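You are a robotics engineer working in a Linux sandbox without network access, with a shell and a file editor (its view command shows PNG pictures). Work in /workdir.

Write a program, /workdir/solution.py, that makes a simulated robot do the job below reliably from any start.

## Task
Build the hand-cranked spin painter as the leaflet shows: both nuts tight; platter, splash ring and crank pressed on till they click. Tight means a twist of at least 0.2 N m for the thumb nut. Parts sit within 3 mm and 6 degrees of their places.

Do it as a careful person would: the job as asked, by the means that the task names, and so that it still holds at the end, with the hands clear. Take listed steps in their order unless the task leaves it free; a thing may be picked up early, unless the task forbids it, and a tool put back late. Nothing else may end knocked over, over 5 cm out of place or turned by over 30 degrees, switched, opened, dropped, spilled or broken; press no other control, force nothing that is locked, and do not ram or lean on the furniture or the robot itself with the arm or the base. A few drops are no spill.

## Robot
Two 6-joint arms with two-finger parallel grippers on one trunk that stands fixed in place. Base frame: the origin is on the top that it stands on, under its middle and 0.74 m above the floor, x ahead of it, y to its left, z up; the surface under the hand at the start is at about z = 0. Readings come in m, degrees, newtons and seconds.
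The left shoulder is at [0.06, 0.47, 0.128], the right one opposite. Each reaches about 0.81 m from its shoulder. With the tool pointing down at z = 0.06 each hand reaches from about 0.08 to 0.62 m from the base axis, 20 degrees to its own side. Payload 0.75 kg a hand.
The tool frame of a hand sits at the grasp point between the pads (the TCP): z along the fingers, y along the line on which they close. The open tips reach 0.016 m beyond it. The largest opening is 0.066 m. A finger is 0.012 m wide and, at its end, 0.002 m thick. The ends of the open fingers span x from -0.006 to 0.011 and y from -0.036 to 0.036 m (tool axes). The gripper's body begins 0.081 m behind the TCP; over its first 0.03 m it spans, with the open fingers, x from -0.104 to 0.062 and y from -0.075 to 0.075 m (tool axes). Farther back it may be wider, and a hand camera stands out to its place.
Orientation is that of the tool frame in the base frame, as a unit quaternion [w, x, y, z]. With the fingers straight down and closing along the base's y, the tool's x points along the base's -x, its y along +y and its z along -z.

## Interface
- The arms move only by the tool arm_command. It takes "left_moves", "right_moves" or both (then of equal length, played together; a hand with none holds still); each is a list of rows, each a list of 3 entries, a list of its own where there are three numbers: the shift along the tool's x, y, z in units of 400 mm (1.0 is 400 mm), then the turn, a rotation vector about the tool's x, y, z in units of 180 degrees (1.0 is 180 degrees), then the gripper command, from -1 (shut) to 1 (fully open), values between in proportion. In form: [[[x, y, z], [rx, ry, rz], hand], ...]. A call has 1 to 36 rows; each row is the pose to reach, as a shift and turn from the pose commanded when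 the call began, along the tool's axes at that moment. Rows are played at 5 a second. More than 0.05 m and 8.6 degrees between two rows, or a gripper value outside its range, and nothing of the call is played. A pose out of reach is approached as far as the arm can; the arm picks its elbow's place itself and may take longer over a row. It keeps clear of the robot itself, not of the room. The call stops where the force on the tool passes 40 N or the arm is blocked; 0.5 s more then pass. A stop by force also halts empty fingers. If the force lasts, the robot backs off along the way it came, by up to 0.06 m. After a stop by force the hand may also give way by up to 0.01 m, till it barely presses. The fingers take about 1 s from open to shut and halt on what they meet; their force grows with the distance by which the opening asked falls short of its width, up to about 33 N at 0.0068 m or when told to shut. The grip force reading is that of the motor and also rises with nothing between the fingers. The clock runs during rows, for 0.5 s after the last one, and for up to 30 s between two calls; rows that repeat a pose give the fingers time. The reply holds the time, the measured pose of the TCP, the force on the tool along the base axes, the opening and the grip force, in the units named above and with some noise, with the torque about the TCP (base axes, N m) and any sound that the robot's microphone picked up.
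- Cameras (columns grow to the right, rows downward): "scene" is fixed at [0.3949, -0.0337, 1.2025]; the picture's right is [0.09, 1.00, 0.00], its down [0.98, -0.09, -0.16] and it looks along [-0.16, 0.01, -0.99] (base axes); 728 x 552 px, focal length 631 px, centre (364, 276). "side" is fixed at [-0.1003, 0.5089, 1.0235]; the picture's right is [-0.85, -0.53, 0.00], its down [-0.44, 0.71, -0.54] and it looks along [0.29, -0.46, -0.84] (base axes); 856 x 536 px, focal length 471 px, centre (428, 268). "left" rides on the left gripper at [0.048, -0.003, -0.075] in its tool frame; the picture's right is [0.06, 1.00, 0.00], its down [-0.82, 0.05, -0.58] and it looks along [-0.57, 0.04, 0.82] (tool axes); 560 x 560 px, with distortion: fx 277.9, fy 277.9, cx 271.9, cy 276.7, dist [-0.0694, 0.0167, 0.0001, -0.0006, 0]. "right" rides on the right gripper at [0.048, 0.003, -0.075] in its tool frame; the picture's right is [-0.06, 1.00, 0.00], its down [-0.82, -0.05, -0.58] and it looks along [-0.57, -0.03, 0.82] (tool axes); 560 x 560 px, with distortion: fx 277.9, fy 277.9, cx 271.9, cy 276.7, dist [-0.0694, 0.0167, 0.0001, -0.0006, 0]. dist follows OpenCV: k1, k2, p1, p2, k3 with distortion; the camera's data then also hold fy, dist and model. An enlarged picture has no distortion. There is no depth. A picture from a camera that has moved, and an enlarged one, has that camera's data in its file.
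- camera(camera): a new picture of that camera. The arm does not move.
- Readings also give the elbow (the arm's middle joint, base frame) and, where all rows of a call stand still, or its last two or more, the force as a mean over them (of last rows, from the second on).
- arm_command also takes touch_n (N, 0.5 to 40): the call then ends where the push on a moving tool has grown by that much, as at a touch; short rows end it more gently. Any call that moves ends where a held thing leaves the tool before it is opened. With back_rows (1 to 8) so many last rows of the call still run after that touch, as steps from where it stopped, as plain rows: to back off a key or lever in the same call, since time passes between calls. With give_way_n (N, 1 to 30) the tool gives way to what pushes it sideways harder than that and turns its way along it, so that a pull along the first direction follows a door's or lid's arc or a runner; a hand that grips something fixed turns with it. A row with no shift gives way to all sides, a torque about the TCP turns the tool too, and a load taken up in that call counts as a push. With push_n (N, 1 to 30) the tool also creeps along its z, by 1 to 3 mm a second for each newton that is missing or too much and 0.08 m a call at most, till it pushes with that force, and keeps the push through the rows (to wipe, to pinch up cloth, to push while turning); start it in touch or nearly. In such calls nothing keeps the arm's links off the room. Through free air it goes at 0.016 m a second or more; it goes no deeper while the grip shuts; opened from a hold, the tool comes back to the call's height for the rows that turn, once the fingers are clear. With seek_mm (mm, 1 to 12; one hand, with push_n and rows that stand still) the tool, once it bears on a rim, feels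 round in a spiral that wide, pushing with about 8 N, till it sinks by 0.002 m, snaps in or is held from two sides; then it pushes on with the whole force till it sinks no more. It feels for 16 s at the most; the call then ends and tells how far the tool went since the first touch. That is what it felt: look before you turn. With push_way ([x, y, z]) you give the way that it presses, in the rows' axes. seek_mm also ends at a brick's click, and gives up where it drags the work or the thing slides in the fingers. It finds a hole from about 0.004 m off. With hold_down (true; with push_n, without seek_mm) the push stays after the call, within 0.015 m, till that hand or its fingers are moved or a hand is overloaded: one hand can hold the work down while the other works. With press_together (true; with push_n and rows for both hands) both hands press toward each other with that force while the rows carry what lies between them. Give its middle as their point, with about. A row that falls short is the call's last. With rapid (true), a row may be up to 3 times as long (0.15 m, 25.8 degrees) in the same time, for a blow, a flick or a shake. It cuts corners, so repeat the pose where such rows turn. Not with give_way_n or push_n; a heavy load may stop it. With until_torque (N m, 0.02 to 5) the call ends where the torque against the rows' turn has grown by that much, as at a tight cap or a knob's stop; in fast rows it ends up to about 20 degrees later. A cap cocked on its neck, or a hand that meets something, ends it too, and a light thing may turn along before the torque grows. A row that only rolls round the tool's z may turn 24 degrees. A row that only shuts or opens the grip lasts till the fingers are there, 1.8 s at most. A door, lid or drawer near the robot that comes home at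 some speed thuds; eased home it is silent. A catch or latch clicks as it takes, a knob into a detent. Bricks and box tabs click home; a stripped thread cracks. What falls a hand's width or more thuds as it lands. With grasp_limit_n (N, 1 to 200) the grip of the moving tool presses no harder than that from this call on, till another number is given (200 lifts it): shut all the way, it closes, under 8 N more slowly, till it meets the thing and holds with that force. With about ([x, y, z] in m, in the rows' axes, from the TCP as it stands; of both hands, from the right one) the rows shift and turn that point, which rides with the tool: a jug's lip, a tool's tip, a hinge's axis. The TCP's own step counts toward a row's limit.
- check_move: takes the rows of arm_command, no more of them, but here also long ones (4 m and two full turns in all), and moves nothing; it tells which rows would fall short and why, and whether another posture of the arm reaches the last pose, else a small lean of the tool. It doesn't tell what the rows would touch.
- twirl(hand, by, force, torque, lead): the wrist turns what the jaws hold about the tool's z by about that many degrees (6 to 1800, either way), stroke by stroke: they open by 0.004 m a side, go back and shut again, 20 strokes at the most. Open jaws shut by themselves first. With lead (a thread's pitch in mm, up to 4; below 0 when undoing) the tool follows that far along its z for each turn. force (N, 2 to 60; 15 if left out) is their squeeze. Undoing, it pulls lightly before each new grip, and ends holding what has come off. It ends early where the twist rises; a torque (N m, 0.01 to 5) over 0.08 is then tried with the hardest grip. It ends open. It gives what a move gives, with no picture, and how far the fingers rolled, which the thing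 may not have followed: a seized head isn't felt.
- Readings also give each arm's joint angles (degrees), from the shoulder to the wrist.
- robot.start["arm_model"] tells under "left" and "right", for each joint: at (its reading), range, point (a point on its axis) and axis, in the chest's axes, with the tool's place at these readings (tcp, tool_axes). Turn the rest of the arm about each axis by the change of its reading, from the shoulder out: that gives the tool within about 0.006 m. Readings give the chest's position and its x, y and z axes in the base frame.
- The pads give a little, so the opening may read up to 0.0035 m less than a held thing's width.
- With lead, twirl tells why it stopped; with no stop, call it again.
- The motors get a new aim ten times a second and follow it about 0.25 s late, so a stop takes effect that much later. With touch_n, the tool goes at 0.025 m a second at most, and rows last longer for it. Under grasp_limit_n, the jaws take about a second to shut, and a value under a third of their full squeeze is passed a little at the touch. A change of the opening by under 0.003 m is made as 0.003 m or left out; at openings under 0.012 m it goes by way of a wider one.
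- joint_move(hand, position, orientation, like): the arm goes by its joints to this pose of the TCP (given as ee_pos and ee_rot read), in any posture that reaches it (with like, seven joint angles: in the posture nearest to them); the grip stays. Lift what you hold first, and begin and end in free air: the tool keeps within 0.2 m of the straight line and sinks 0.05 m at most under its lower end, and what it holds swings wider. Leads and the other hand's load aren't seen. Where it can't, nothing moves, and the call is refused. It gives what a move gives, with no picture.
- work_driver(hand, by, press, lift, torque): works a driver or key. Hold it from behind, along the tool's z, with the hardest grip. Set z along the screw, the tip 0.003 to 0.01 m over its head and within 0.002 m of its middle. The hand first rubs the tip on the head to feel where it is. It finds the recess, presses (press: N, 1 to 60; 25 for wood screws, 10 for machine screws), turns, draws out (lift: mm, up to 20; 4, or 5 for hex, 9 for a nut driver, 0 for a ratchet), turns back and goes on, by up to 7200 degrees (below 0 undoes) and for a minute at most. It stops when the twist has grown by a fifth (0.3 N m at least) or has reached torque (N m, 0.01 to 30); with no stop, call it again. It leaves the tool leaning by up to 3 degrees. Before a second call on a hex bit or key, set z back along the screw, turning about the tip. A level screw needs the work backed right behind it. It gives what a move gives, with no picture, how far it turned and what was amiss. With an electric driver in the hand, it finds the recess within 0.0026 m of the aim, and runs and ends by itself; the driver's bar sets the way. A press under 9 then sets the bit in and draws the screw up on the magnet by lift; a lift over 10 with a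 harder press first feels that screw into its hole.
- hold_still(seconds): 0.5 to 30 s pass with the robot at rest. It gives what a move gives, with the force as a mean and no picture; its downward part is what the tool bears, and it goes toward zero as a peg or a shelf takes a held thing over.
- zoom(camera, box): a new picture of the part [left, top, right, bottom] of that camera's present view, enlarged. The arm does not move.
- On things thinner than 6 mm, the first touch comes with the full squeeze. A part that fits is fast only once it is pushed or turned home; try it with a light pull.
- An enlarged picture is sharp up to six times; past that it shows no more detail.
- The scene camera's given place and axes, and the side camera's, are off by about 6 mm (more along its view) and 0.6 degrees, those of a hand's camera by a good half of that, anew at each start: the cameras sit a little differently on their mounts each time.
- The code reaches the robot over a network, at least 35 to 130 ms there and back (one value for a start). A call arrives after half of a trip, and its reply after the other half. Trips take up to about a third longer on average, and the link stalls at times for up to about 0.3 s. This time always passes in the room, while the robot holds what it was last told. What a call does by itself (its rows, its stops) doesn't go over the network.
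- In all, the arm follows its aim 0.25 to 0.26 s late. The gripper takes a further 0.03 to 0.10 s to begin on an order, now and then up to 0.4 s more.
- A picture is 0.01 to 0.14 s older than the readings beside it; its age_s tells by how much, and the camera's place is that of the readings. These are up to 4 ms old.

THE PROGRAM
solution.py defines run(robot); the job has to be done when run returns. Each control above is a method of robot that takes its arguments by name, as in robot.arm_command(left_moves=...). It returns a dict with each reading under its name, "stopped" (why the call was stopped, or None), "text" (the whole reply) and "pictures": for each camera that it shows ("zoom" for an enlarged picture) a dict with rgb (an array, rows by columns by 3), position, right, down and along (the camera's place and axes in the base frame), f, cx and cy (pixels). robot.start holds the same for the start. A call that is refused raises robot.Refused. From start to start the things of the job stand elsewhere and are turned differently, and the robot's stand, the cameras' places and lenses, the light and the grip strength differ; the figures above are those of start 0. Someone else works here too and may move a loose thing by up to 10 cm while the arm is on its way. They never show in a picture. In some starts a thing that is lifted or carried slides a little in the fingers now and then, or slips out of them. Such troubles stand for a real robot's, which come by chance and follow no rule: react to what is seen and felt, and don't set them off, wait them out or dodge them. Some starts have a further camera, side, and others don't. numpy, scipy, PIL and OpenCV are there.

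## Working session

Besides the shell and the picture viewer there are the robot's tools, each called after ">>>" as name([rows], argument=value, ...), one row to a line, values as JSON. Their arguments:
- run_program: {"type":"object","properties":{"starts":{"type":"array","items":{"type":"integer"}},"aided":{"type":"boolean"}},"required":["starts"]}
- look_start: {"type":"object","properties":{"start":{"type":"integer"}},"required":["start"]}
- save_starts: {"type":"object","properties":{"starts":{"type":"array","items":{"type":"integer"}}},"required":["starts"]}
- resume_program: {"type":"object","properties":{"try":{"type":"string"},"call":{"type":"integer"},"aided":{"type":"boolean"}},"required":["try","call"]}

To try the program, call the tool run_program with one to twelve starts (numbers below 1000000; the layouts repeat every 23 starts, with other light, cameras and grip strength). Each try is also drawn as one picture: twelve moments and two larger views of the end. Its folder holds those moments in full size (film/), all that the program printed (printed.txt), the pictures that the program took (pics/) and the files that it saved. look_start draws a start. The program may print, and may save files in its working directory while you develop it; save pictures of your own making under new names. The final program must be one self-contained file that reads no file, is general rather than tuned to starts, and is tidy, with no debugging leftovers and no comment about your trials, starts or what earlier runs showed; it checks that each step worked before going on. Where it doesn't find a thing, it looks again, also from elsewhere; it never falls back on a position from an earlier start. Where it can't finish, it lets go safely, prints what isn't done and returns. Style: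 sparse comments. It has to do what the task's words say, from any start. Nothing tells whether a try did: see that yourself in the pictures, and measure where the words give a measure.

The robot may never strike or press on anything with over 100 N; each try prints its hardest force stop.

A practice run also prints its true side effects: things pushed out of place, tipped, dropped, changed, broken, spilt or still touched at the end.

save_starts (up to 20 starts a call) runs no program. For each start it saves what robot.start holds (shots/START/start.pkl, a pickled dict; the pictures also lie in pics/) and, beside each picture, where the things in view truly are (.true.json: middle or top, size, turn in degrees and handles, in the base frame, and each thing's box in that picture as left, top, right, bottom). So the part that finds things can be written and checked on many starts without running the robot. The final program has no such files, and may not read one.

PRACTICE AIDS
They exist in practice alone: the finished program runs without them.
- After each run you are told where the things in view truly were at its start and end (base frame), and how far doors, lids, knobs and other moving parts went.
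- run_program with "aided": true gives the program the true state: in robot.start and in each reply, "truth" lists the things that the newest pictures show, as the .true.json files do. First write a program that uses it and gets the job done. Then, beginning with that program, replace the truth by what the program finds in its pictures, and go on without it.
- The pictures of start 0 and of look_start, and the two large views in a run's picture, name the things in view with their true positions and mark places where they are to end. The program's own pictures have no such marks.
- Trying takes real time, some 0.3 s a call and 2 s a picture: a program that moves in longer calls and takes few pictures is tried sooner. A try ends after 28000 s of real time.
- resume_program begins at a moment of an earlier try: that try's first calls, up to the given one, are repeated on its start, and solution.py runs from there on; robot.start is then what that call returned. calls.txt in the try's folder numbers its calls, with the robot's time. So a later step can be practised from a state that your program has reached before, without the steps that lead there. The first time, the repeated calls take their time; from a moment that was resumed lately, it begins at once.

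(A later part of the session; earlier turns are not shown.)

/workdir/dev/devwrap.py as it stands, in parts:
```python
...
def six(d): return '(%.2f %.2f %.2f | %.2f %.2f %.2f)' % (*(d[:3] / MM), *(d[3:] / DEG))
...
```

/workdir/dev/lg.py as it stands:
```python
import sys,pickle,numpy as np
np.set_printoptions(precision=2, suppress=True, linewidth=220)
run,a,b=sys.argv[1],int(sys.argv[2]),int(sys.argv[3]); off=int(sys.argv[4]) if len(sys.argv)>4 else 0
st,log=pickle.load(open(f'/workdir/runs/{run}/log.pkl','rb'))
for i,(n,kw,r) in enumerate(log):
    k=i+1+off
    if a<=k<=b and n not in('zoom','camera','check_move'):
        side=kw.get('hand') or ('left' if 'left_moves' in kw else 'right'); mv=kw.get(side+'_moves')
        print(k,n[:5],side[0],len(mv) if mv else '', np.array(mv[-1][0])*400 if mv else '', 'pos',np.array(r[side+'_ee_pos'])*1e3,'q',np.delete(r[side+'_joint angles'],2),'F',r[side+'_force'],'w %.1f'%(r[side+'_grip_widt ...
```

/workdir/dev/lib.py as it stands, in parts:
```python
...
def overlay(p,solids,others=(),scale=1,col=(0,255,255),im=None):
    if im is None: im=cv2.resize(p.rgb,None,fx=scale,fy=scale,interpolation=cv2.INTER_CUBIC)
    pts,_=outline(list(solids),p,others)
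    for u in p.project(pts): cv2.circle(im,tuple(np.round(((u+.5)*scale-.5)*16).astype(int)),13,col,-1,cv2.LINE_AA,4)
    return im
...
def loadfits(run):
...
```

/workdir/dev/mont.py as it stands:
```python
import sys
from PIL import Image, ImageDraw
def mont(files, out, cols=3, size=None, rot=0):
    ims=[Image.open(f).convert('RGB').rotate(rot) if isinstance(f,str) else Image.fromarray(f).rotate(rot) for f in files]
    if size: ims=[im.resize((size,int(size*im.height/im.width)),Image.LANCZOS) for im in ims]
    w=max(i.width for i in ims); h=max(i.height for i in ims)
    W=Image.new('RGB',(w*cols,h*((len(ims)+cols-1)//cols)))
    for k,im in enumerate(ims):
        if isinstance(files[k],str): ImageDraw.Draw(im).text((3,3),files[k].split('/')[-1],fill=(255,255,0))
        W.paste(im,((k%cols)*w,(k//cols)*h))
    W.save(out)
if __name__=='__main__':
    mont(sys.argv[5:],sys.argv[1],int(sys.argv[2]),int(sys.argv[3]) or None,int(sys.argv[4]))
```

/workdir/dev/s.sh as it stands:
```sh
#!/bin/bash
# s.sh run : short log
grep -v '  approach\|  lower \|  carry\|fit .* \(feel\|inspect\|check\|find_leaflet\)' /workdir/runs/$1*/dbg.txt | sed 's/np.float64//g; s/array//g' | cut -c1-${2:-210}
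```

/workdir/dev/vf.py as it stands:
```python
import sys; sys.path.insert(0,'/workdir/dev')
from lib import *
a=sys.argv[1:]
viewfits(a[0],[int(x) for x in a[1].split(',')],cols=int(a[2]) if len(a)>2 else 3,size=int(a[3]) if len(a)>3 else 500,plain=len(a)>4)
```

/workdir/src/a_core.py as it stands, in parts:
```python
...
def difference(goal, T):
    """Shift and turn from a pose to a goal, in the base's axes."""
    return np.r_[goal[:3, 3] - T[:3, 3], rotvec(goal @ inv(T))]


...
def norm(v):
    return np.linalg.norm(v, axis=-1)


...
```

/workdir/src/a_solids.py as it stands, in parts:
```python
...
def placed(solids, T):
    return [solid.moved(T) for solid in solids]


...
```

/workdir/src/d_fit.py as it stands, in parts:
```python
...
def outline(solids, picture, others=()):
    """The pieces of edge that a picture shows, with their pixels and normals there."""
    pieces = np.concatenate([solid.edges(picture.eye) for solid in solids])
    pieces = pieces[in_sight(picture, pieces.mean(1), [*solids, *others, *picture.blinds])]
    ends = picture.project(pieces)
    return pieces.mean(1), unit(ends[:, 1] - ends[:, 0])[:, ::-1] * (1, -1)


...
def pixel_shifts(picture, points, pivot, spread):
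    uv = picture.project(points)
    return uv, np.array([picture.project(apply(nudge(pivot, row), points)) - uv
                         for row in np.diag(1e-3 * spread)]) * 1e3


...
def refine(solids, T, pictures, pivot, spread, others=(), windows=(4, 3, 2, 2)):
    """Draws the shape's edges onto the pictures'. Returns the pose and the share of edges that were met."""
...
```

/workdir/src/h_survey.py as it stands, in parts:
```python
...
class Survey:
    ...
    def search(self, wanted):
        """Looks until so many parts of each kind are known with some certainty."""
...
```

>>> resume_program(try="022_start1", call=314)

```text
start 1: the program ran to its end; ended at 564 s after 139 calls; force stops 0; side effects: none; picture: runs/023_start1/film.png
truly, at the start (base frame, m): spinner base middle [0.304, 0.041, 0.038], turned -91.0 degrees; axle collar middle [0.163, -0.239, 0.004], turned 23.0 degrees; axle collar middle [0.256, -0.245, 0.004], turned -104.0 degrees; axle collar middle [0.105, -0.321, 0.004], turned 96.0 degrees; large gear middle [0.373, -0.226, 0.026], turned -90.0 degrees; medium gear middle [0.446, -0.415, 0.013], turned 97.0 degrees; small gear middle [0.221, -0.163, 0.03], turned 21.0 degrees; bridge plate middle [0.411, 0.012, 0.02], turned -89.0 degrees; long spacer middle [0.126, -0.062, 0.018], turned 134.0 degrees; washer middle [0.492, 0.01, 0.014], turned -86.0 degrees; long spacer middle [0.28, -0.475, 0.018], turned 134.0 degrees; washer middle [0.496, -0.041, 0.014], turned -86.0 degrees; splash tub middle [0.272, 0.311, 0.028], turned -90.0 degrees; small blank canvas middle [0.142, 0.104, 0.009], turned 60.0 degrees; thumb nut middle [0.48, 0.084, 0.007], turned -100.0 degrees; thumb nut middle [0.162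, 0.036, 0.007], turned -52.0 degrees
truly, at the end (base frame, m): spinner base middle [0.303, 0.041, 0.038], turned -91.0 degrees; axle collar middle [0.303, 0.054, 0.022], turned 91.0 degrees; axle collar middle [0.304, 0.1, 0.022], turned -77.0 degrees; axle collar middle [0.292, -0.057, 0.022], turned -124.0 degrees; large gear middle [0.303, -0.026, 0.051], turned -90.0 degrees; medium gear middle [0.303, 0.054, 0.039], turned 156.0 degrees; small gear middle [0.304, 0.1, 0.056], turned 3.0 degrees; bridge plate middle [0.304, 0.041, 0.062], turned -91.0 degrees; long spacer middle [0.305, 0.185, 0.036], turned 174.0 degrees; washer middle [0.305, 0.186, 0.062], turned -142.0 degrees; long spacer middle [0.302, -0.105, 0.036], turned -166.0 degrees; washer middle [0.287, -0.117, 0.062], turned -178.0 degrees; splash tub middle [0.272, 0.311, 0.028], turned -90.0 degrees; small blank canvas middle [0.142, 0.104, 0.009], turned 60.0 degrees; thumb nut middle [0.48, 0.084, 0.007], turned -100.0 degrees; thumb nut middle [0.162, 0.036, 0.007], turned -52.0 degrees
.0) /io/opencv/modules/imgproc/src/resize.cpp:4214: error: (-215:Assertion failed) !dsize.empty() in function 'resize'
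```

```bash
cd /workdir && dev/s.sh 023 420
```

```text
 314 ==== seat 7 long spacer real 0 clock 0
 314 plan long spacer [280.4 -475.7 0.0 | 0.0 tilt 0.0] ('right', (0.0), (0.0), ([ -2.36, -11.78, 142.83,   1.81,  49.05,   2.  ]), ([55.84, 22.08, 93.62,  1.22, 64.53,  1.07])) 0.0
 317       fit 0 sight pic 1 (0.95 2.42 0.00 | 0.00 0.00 -0.02) 0.66
 318       fit 1 sight pic 2 (0.11 0.02 0.00 | 0.00 0.00 -0.00) 0.79
 320 inspect long spacer [280.3 -475.5 0.0 | 0.0 tilt 0.0] 0.86
 327 grasp width 0.0212 0.022 19.2
 329 feel long spacer (0.20 -0.87 0.33 | -0.01 0.03 0.00) 0.87 width 0.0212
 331 feel long spacer (0.06 0.02 -0.11 | -0.03 0.00 -0.00) 0.84 width 0.0212
 339 entered -0.3846653848917081 (0.19 -0.03 52.62 | 0.44 -0.58 0.41)
 346 lowered -0.8217927702729513 (-0.41 -0.32 0.18 | 0.81 -0.79 0.48)
 349 check long spacer (-1.44 -1.04 0.08 | 0.00 0.00 -0.00) 0.83
 349 ==== seat 8 bridge plate real 44 clock 433.2
 349 plan bridge plate [411.7 11.0 12.0 | -89.1 tilt 0.0] ('left', (0.0), (0.0), ([-51.8 ,  53.8 ,  41.16,  -3.1 ,  83.67,  34.15]), ([-59.73,  30.69,  75.55,  -3.1 ,  72.4 ,  27.77])) 0.0
 352       fit 6 sight pic 7 (-0.84 -0.43 0.00 | 0.00 0.00 -0.28) 0.63
 354 inspect bridge plate [411.8 10.7 12.0 | -89.1 tilt 0.0] 0.76
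 364 grasp width 0.0475 0.048 33.3
 366 feel bridge plate (-0.51 -0.54 0.52 | -0.24 -0.62 0.11) 0.82 width 0.0475
 368 feel bridge plate (0.03 -0.09 -0.13 | 0.36 0.05 -0.04) 0.83 width 0.0475
 381 entered -0.1708110630306986 (-0.50 -0.23 18.83 | 0.98 0.86 -0.07)
 384 lowered 2.3605309146085065 (-0.83 -0.54 3.86 | 0.04 0.64 -0.34)
 387 check bridge plate (0.53 -0.43 3.13 | 0.00 0.00 -0.21) 0.65
 387 ==== seat 9 washer real 86 clock 476.4
 387 plan washer [492.7 9.3 13.0 | 0.0 tilt 0.0] ('left', (3.6), (3.8), ([-47.89,  49.18,  52.57,   4.29,  58.04, -23.7 ]), ([-42.48,  -0.3 , 123.38, -19.34,  39.64,  41.09])) 0.2
 389       fit 11 sight pic 12 (-0.45 -0.90 0.00 | 0.00 0.00 -0.08) 0.41
 390       fit 12 sight pic 13 (-0.17 -0.19 0.00 | 0.00 0.00 0.00) 0.42
 392 inspect washer [492.1 9.1 13.0 | 0.0 tilt 0.0] 0.86
 398 grasp width 0.023 0.024 10.1
 400 feel washer (-0.40 -0.64 -0.31 | 0.28 -0.86 -0.11) 0.86 width 0.0227
 402 feel washer (0.06 0.02 0.46 | -0.45 0.06 0.16) 0.67 width 0.022
 410 entered 3.181965369183179 (-0.15 -0.39 13.18 | -0.93 -0.88 0.07)
 411 wiggled 3.1566768031334873 (-0.16 -0.51 13.16 | -1.18 -1.07 0.09) [-3.7  4.3 11.6]
 412 wiggled 3.2017211377052686 (-0.09 -0.49 13.20 | -1.20 -1.06 0.20) [-3.3  3.8 12.3]
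 413 wiggled 3.2661321753373884 (-0.15 -1.03 13.27 | -1.08 -1.02 -0.06) [-3.5  2.2 13.7]
 413 lowered 7.766132175337378 (-0.15 -1.03 13.27 | -1.08 -1.02 -0.06)
 416 check washer (-0.08 -0.36 -0.18 | 0.00 0.00 -0.00) 0.68
 416 ==== seat 10 washer real 159 clock 514.7
 416 plan washer [496.6 -42.6 13.0 | 0.0 tilt 0.0] ('right', (2.8), (3.0), ([  46.67,   56.11,   38.18,   -6.13,   79.1 , -127.89]), ([ 58.7 ,  26.36,  83.04,  -3.81,  79.65, -24.38])) 0.3
 419       fit 17 sight pic 18 (-4.06 17.35 0.00 | 0.00 0.00 -3.10) 0.13
 420       fit 18 sight pic 19 (0.71 -2.32 0.00 | 0.00 0.00 0.00) 0.01
 422 inspect washer [494.7 -39.3 13.0 | 0.0 tilt 0.0] 0.82
 428 grasp width 0.0234 0.024 9.8
 430 feel washer (0.05 -0.84 0.23 | 0.16 0.41 0.03) 0.76 width 0.0234
 432 feel washer (-0.02 0.01 -0.08 | -0.24 -0.38 -0.04) 0.79 width 0.0234
 434 feel washer (-0.01 -0.01 0.02 | 0.07 -0.00 0.01) 0.78 width 0.0234
 436 feel washer (-0.01 0.00 0.02 | 0.02 -0.08 0.00) 0.79 width 0.0234
 438 feel washer (-0.02 0.00 0.02 | -0.09 -0.07 -0.02) 0.78 width 0.0234
 447 entered 1.5554622539808438 (-0.35 -1.56 11.56 | -2.18 -0.36 -2.44)
 447 lowered 6.055462253980834 (-0.35 -1.56 11.56 | -2.18 -0.36 -2.44)
 450 check washer (-0.85 -0.50 -2.27 | 0.00 0.00 -0.00) 0.33
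 450 ==== seat 11 thumb nut real 216 clock 555.0
 450 plan thumb nut [163.0 35.1 0.0 | 0.0 tilt 0.0] ('left', (0.0), (0.9), ([-75.98,  25.64,  94.58,  -3.08,  58.41,  -4.07]), ([-43.64,   4.14, 113.49,  -3.12,  61.07,  59.17])) 0.1
 453 Traceback (most recent call last):
  File "solution.py", line 1598, in run
    ws.fit(SEATS[k])
    ~~~~~~^^^^^^^^^^
  File "solution.py", line 1511, in fit
    self.sight(seat)
    ~~~~~~~~~~^^^^^^
  File "solution.py", line 1439, in sight
    T, score = match(solids, base.T, self.hand_view(arm), [6 * MM, 6 * MM, 0, 0, 0, 1.5 * DEG],
               ~~~~~^^^^^^^^^^^^^^^^^^^^^^^^^^^^^^^^^^^^^^^^^^^^^^^^^^^^^^^^^^^^^^^^^^^^^^^^^^^
                     self.goal(seat), self.room.solids(*work))
                     ^^^^^^^^^^^^^^^^^^^^^^^^^^^^^^^^^^^^^^^^^
  File "solution.py", line 1578, in match
    out = _match(solids, T, picture, spread, pivot, others)
  File "solution.py", line 708, in match
    found, _, steps = search(solids, T, picture, at, spread, others)
                      ~~~~~~^^^^^^^^^^^^^^^^^^^^^^^^^^^^^^^^^^^^^^^^
  File "solution.py", line 661, in search
    crop = cv2.resize(crop, None, fx=1 / cell, fy=1 / cell, interpolation=cv2.INTER_AREA)
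cv2.error: OpenCV(4.12.0) /io/opencv/modules/imgproc/src/resize.cpp:4214: error: (-215:Assertion failed) !dsize.empty() in function 'resize'
```

```bash
cd /workdir && awk '$1>=368 && $1<=415' runs/023_start1/dbg.txt | cut -c1-100 | grep 'lower \|carry'; awk '$1>=432 && $1<=447' runs/023_start1/dbg.txt | cut -c1-100 | grep 'lower \|carry'; python dev/vf.py 023_start1 6,9,10,11,12,15,16,17 4 480
```

```text
 368    carry (1.44 -0.36 4.10 | -0.54 -0.59 -0.07)
 379    lower [-0.68  0.14  3.93] [ 2.3 -3.8 -1.4]
 380    lower [-0.41  0.07  1.33] [-3.1  4.8 -2.6]
 381    lower [-0.5  -0.23 -0.17] [-3.8  6.1 -1. ]
 382    lower [-0.69 -0.37 10.25] [ 1.2 -2.2 -0.6]
 383    lower [-0.84 -0.41  2.66] [-0.7 -0.6  1. ]
 384    lower [-0.83 -0.54  2.36] [-0.7 -2.8  7.5]
 400    carry (-182.53 172.26 78.28 | -0.94 -0.51 -45.93)
 402    carry (0.17 0.37 0.39 | -0.07 0.34 -0.48)
 408    lower [-0.09  0.03  4.91] [-0.6 -0.8  3.9]
 409    lower [-0.46  0.06  3.31] [-2.1  3.   5.3]
 410    lower [-0.15 -0.39  3.18] [-2.7  3.8 13.9]
 432    carry (0.81 -0.85 0.41 | 1.57 -0.12 1.94)
 434    carry (0.63 0.42 -0.46 | 2.04 0.18 1.98)
 436    carry (-0.06 -0.81 -2.20 | 1.71 0.37 2.09)
 444    lower [-0.02 -0.17  4.66] [-1.6 -3.7  0.8]
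 445    lower [-0.07 -1.34  2.27] [1.  1.6 2. ]
 446    lower [-0.42 -1.62  1.6 ] [-3.  -9.4  3.8]
 447    lower [-0.35 -1.56  1.56] [ -5.7 -12.2   6.6]
```

View /workdir/v/f.png

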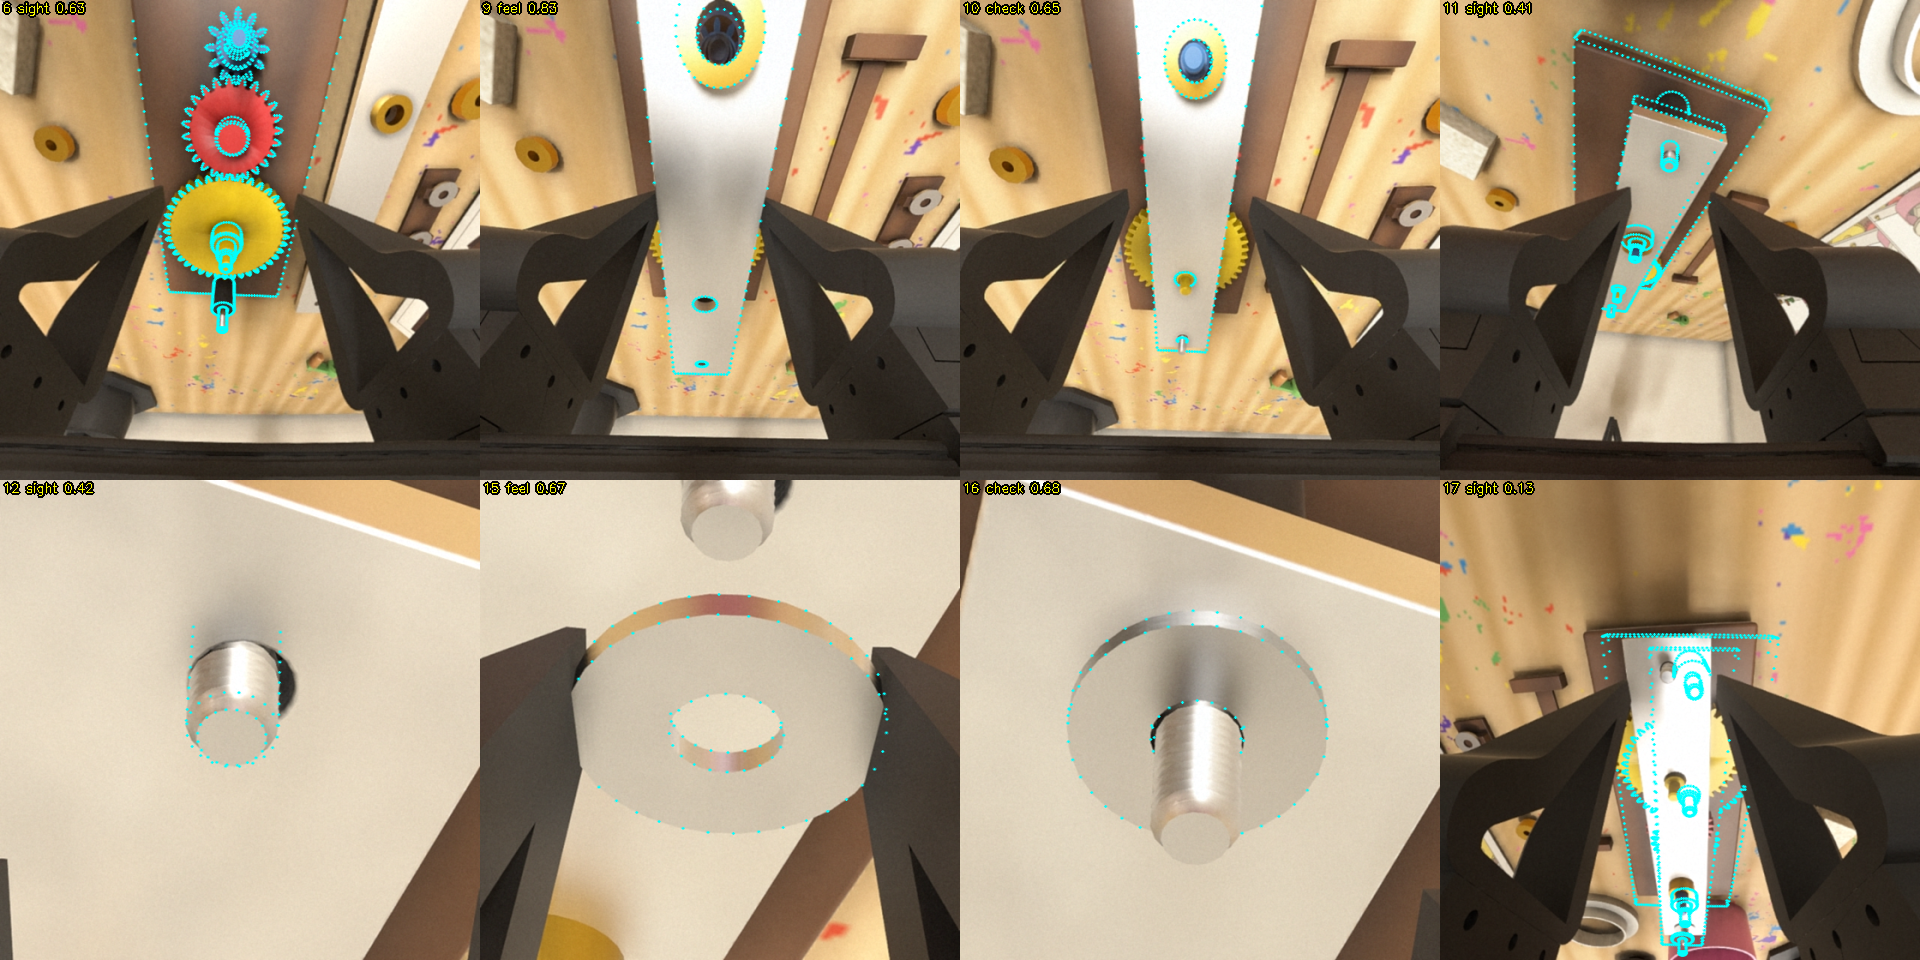

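```bash
cd /workdir && cat > dev/q5.py <<'E'
from lib import *
F=loadfits('023_start1'); f=F[17]; p=f['picture']
ims=[overlay(p,placed(f['solids'],f['T']),f['others'],1.6)]
T1,sc,st=search(f['solids'],f['T'],p,f['pivot'],np.array(f['spread'],float),f['others']); print(six(difference(T1,f['T'])),sc,st)
print(refine(f['solids'],f['T'],[p],f['pivot'],np.array(f['spread'],float),f['others'])[1])
g=F[11]; ims.append(cv2.resize(g['picture'].rgb,None,fx=1.6,fy=1.6))
mont(ims,'/workdir/v/f.png',2)
E
cd dev && python q5.py; cd ..; python dev/lg.py 023_start1 416 422 314
```

```text
(-2.05 7.73 0.00 | 0.00 0.00 -1.50) 0.0 [0.01 0.01 0.   0.   0.   0.03]
0.40316552195011185
417 arm_c l 15 [ 130.73  122.55 -194.25] pos [358.1 410.8 238.3] q [  9.3 -11.2 100.5   2.9  89.7  12.3] F [0.2, 0.2, -2.8] w 65.9 
418 arm_c r 16 [ 85.73 301.35 140.27] pos [ 296.5 -100.9  113.2] q [ 59.1  24.1  78.9  -3.9  85.9 -25. ] F [-0.3, 0.9, 2.3] w 36.0 
421 arm_c r 18 [ -83.02 -188.56   41.39] pos [489.4 -44.2  55.2] q [  46.8   55.1   34.6   -6.4   83.4 -128.5] F [-1.1, 0.0, 1.5] w 36.0 
```

View /workdir/v/f.png

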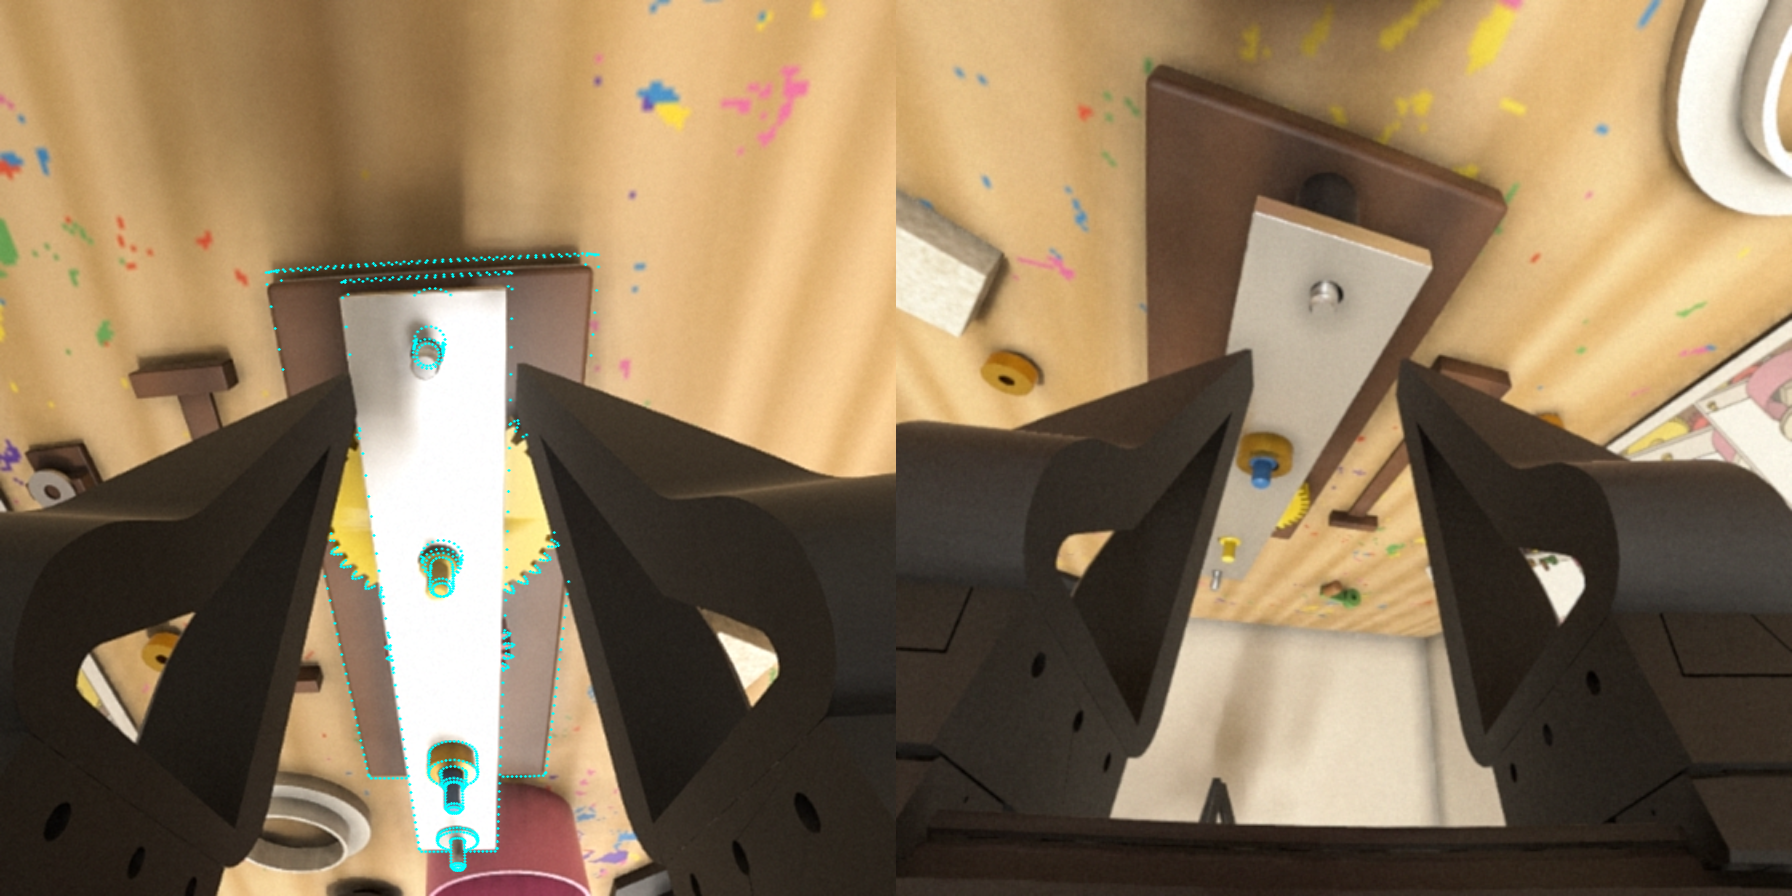

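```bash
cd /workdir && cat > dev/q5.py <<'E'
from lib import *
F=loadfits('023_start1'); f=F[17]; p=f['picture']
points,normals=outline(placed(f['solids'],f['T']),p,f['others'])
uv,sh=pixel_shifts(p,points,f['pivot'],np.array(f['spread'],float)); print(len(points),norm(sh).mean(1),norm(sh).max(1)); print(f['pivot'], np.linalg.det(f['pivot']), f['T'], np.linalg.det(f['T']))
E
cd dev && python q5.py
```

```text
949 [1228.77 1230.01 1230.24 1230.24 1230.24 1230.47] [1761.56 1764.63 1764.44 1764.44 1764.44 1763.42]
[[-0.02  1.    0.    0.3 ]
 [-1.01 -0.02  0.   -0.11]
 [ 0.    0.    1.    0.06]
 [ 0.    0.    0.    1.  ]] 1.0075808626405418 [[-0.02  1.    0.    0.3 ]
 [-1.01 -0.02  0.    0.04]
 [ 0.    0.    1.    0.  ]
 [ 0.    0.    0.    1.  ]] 1.0075808626405418
```

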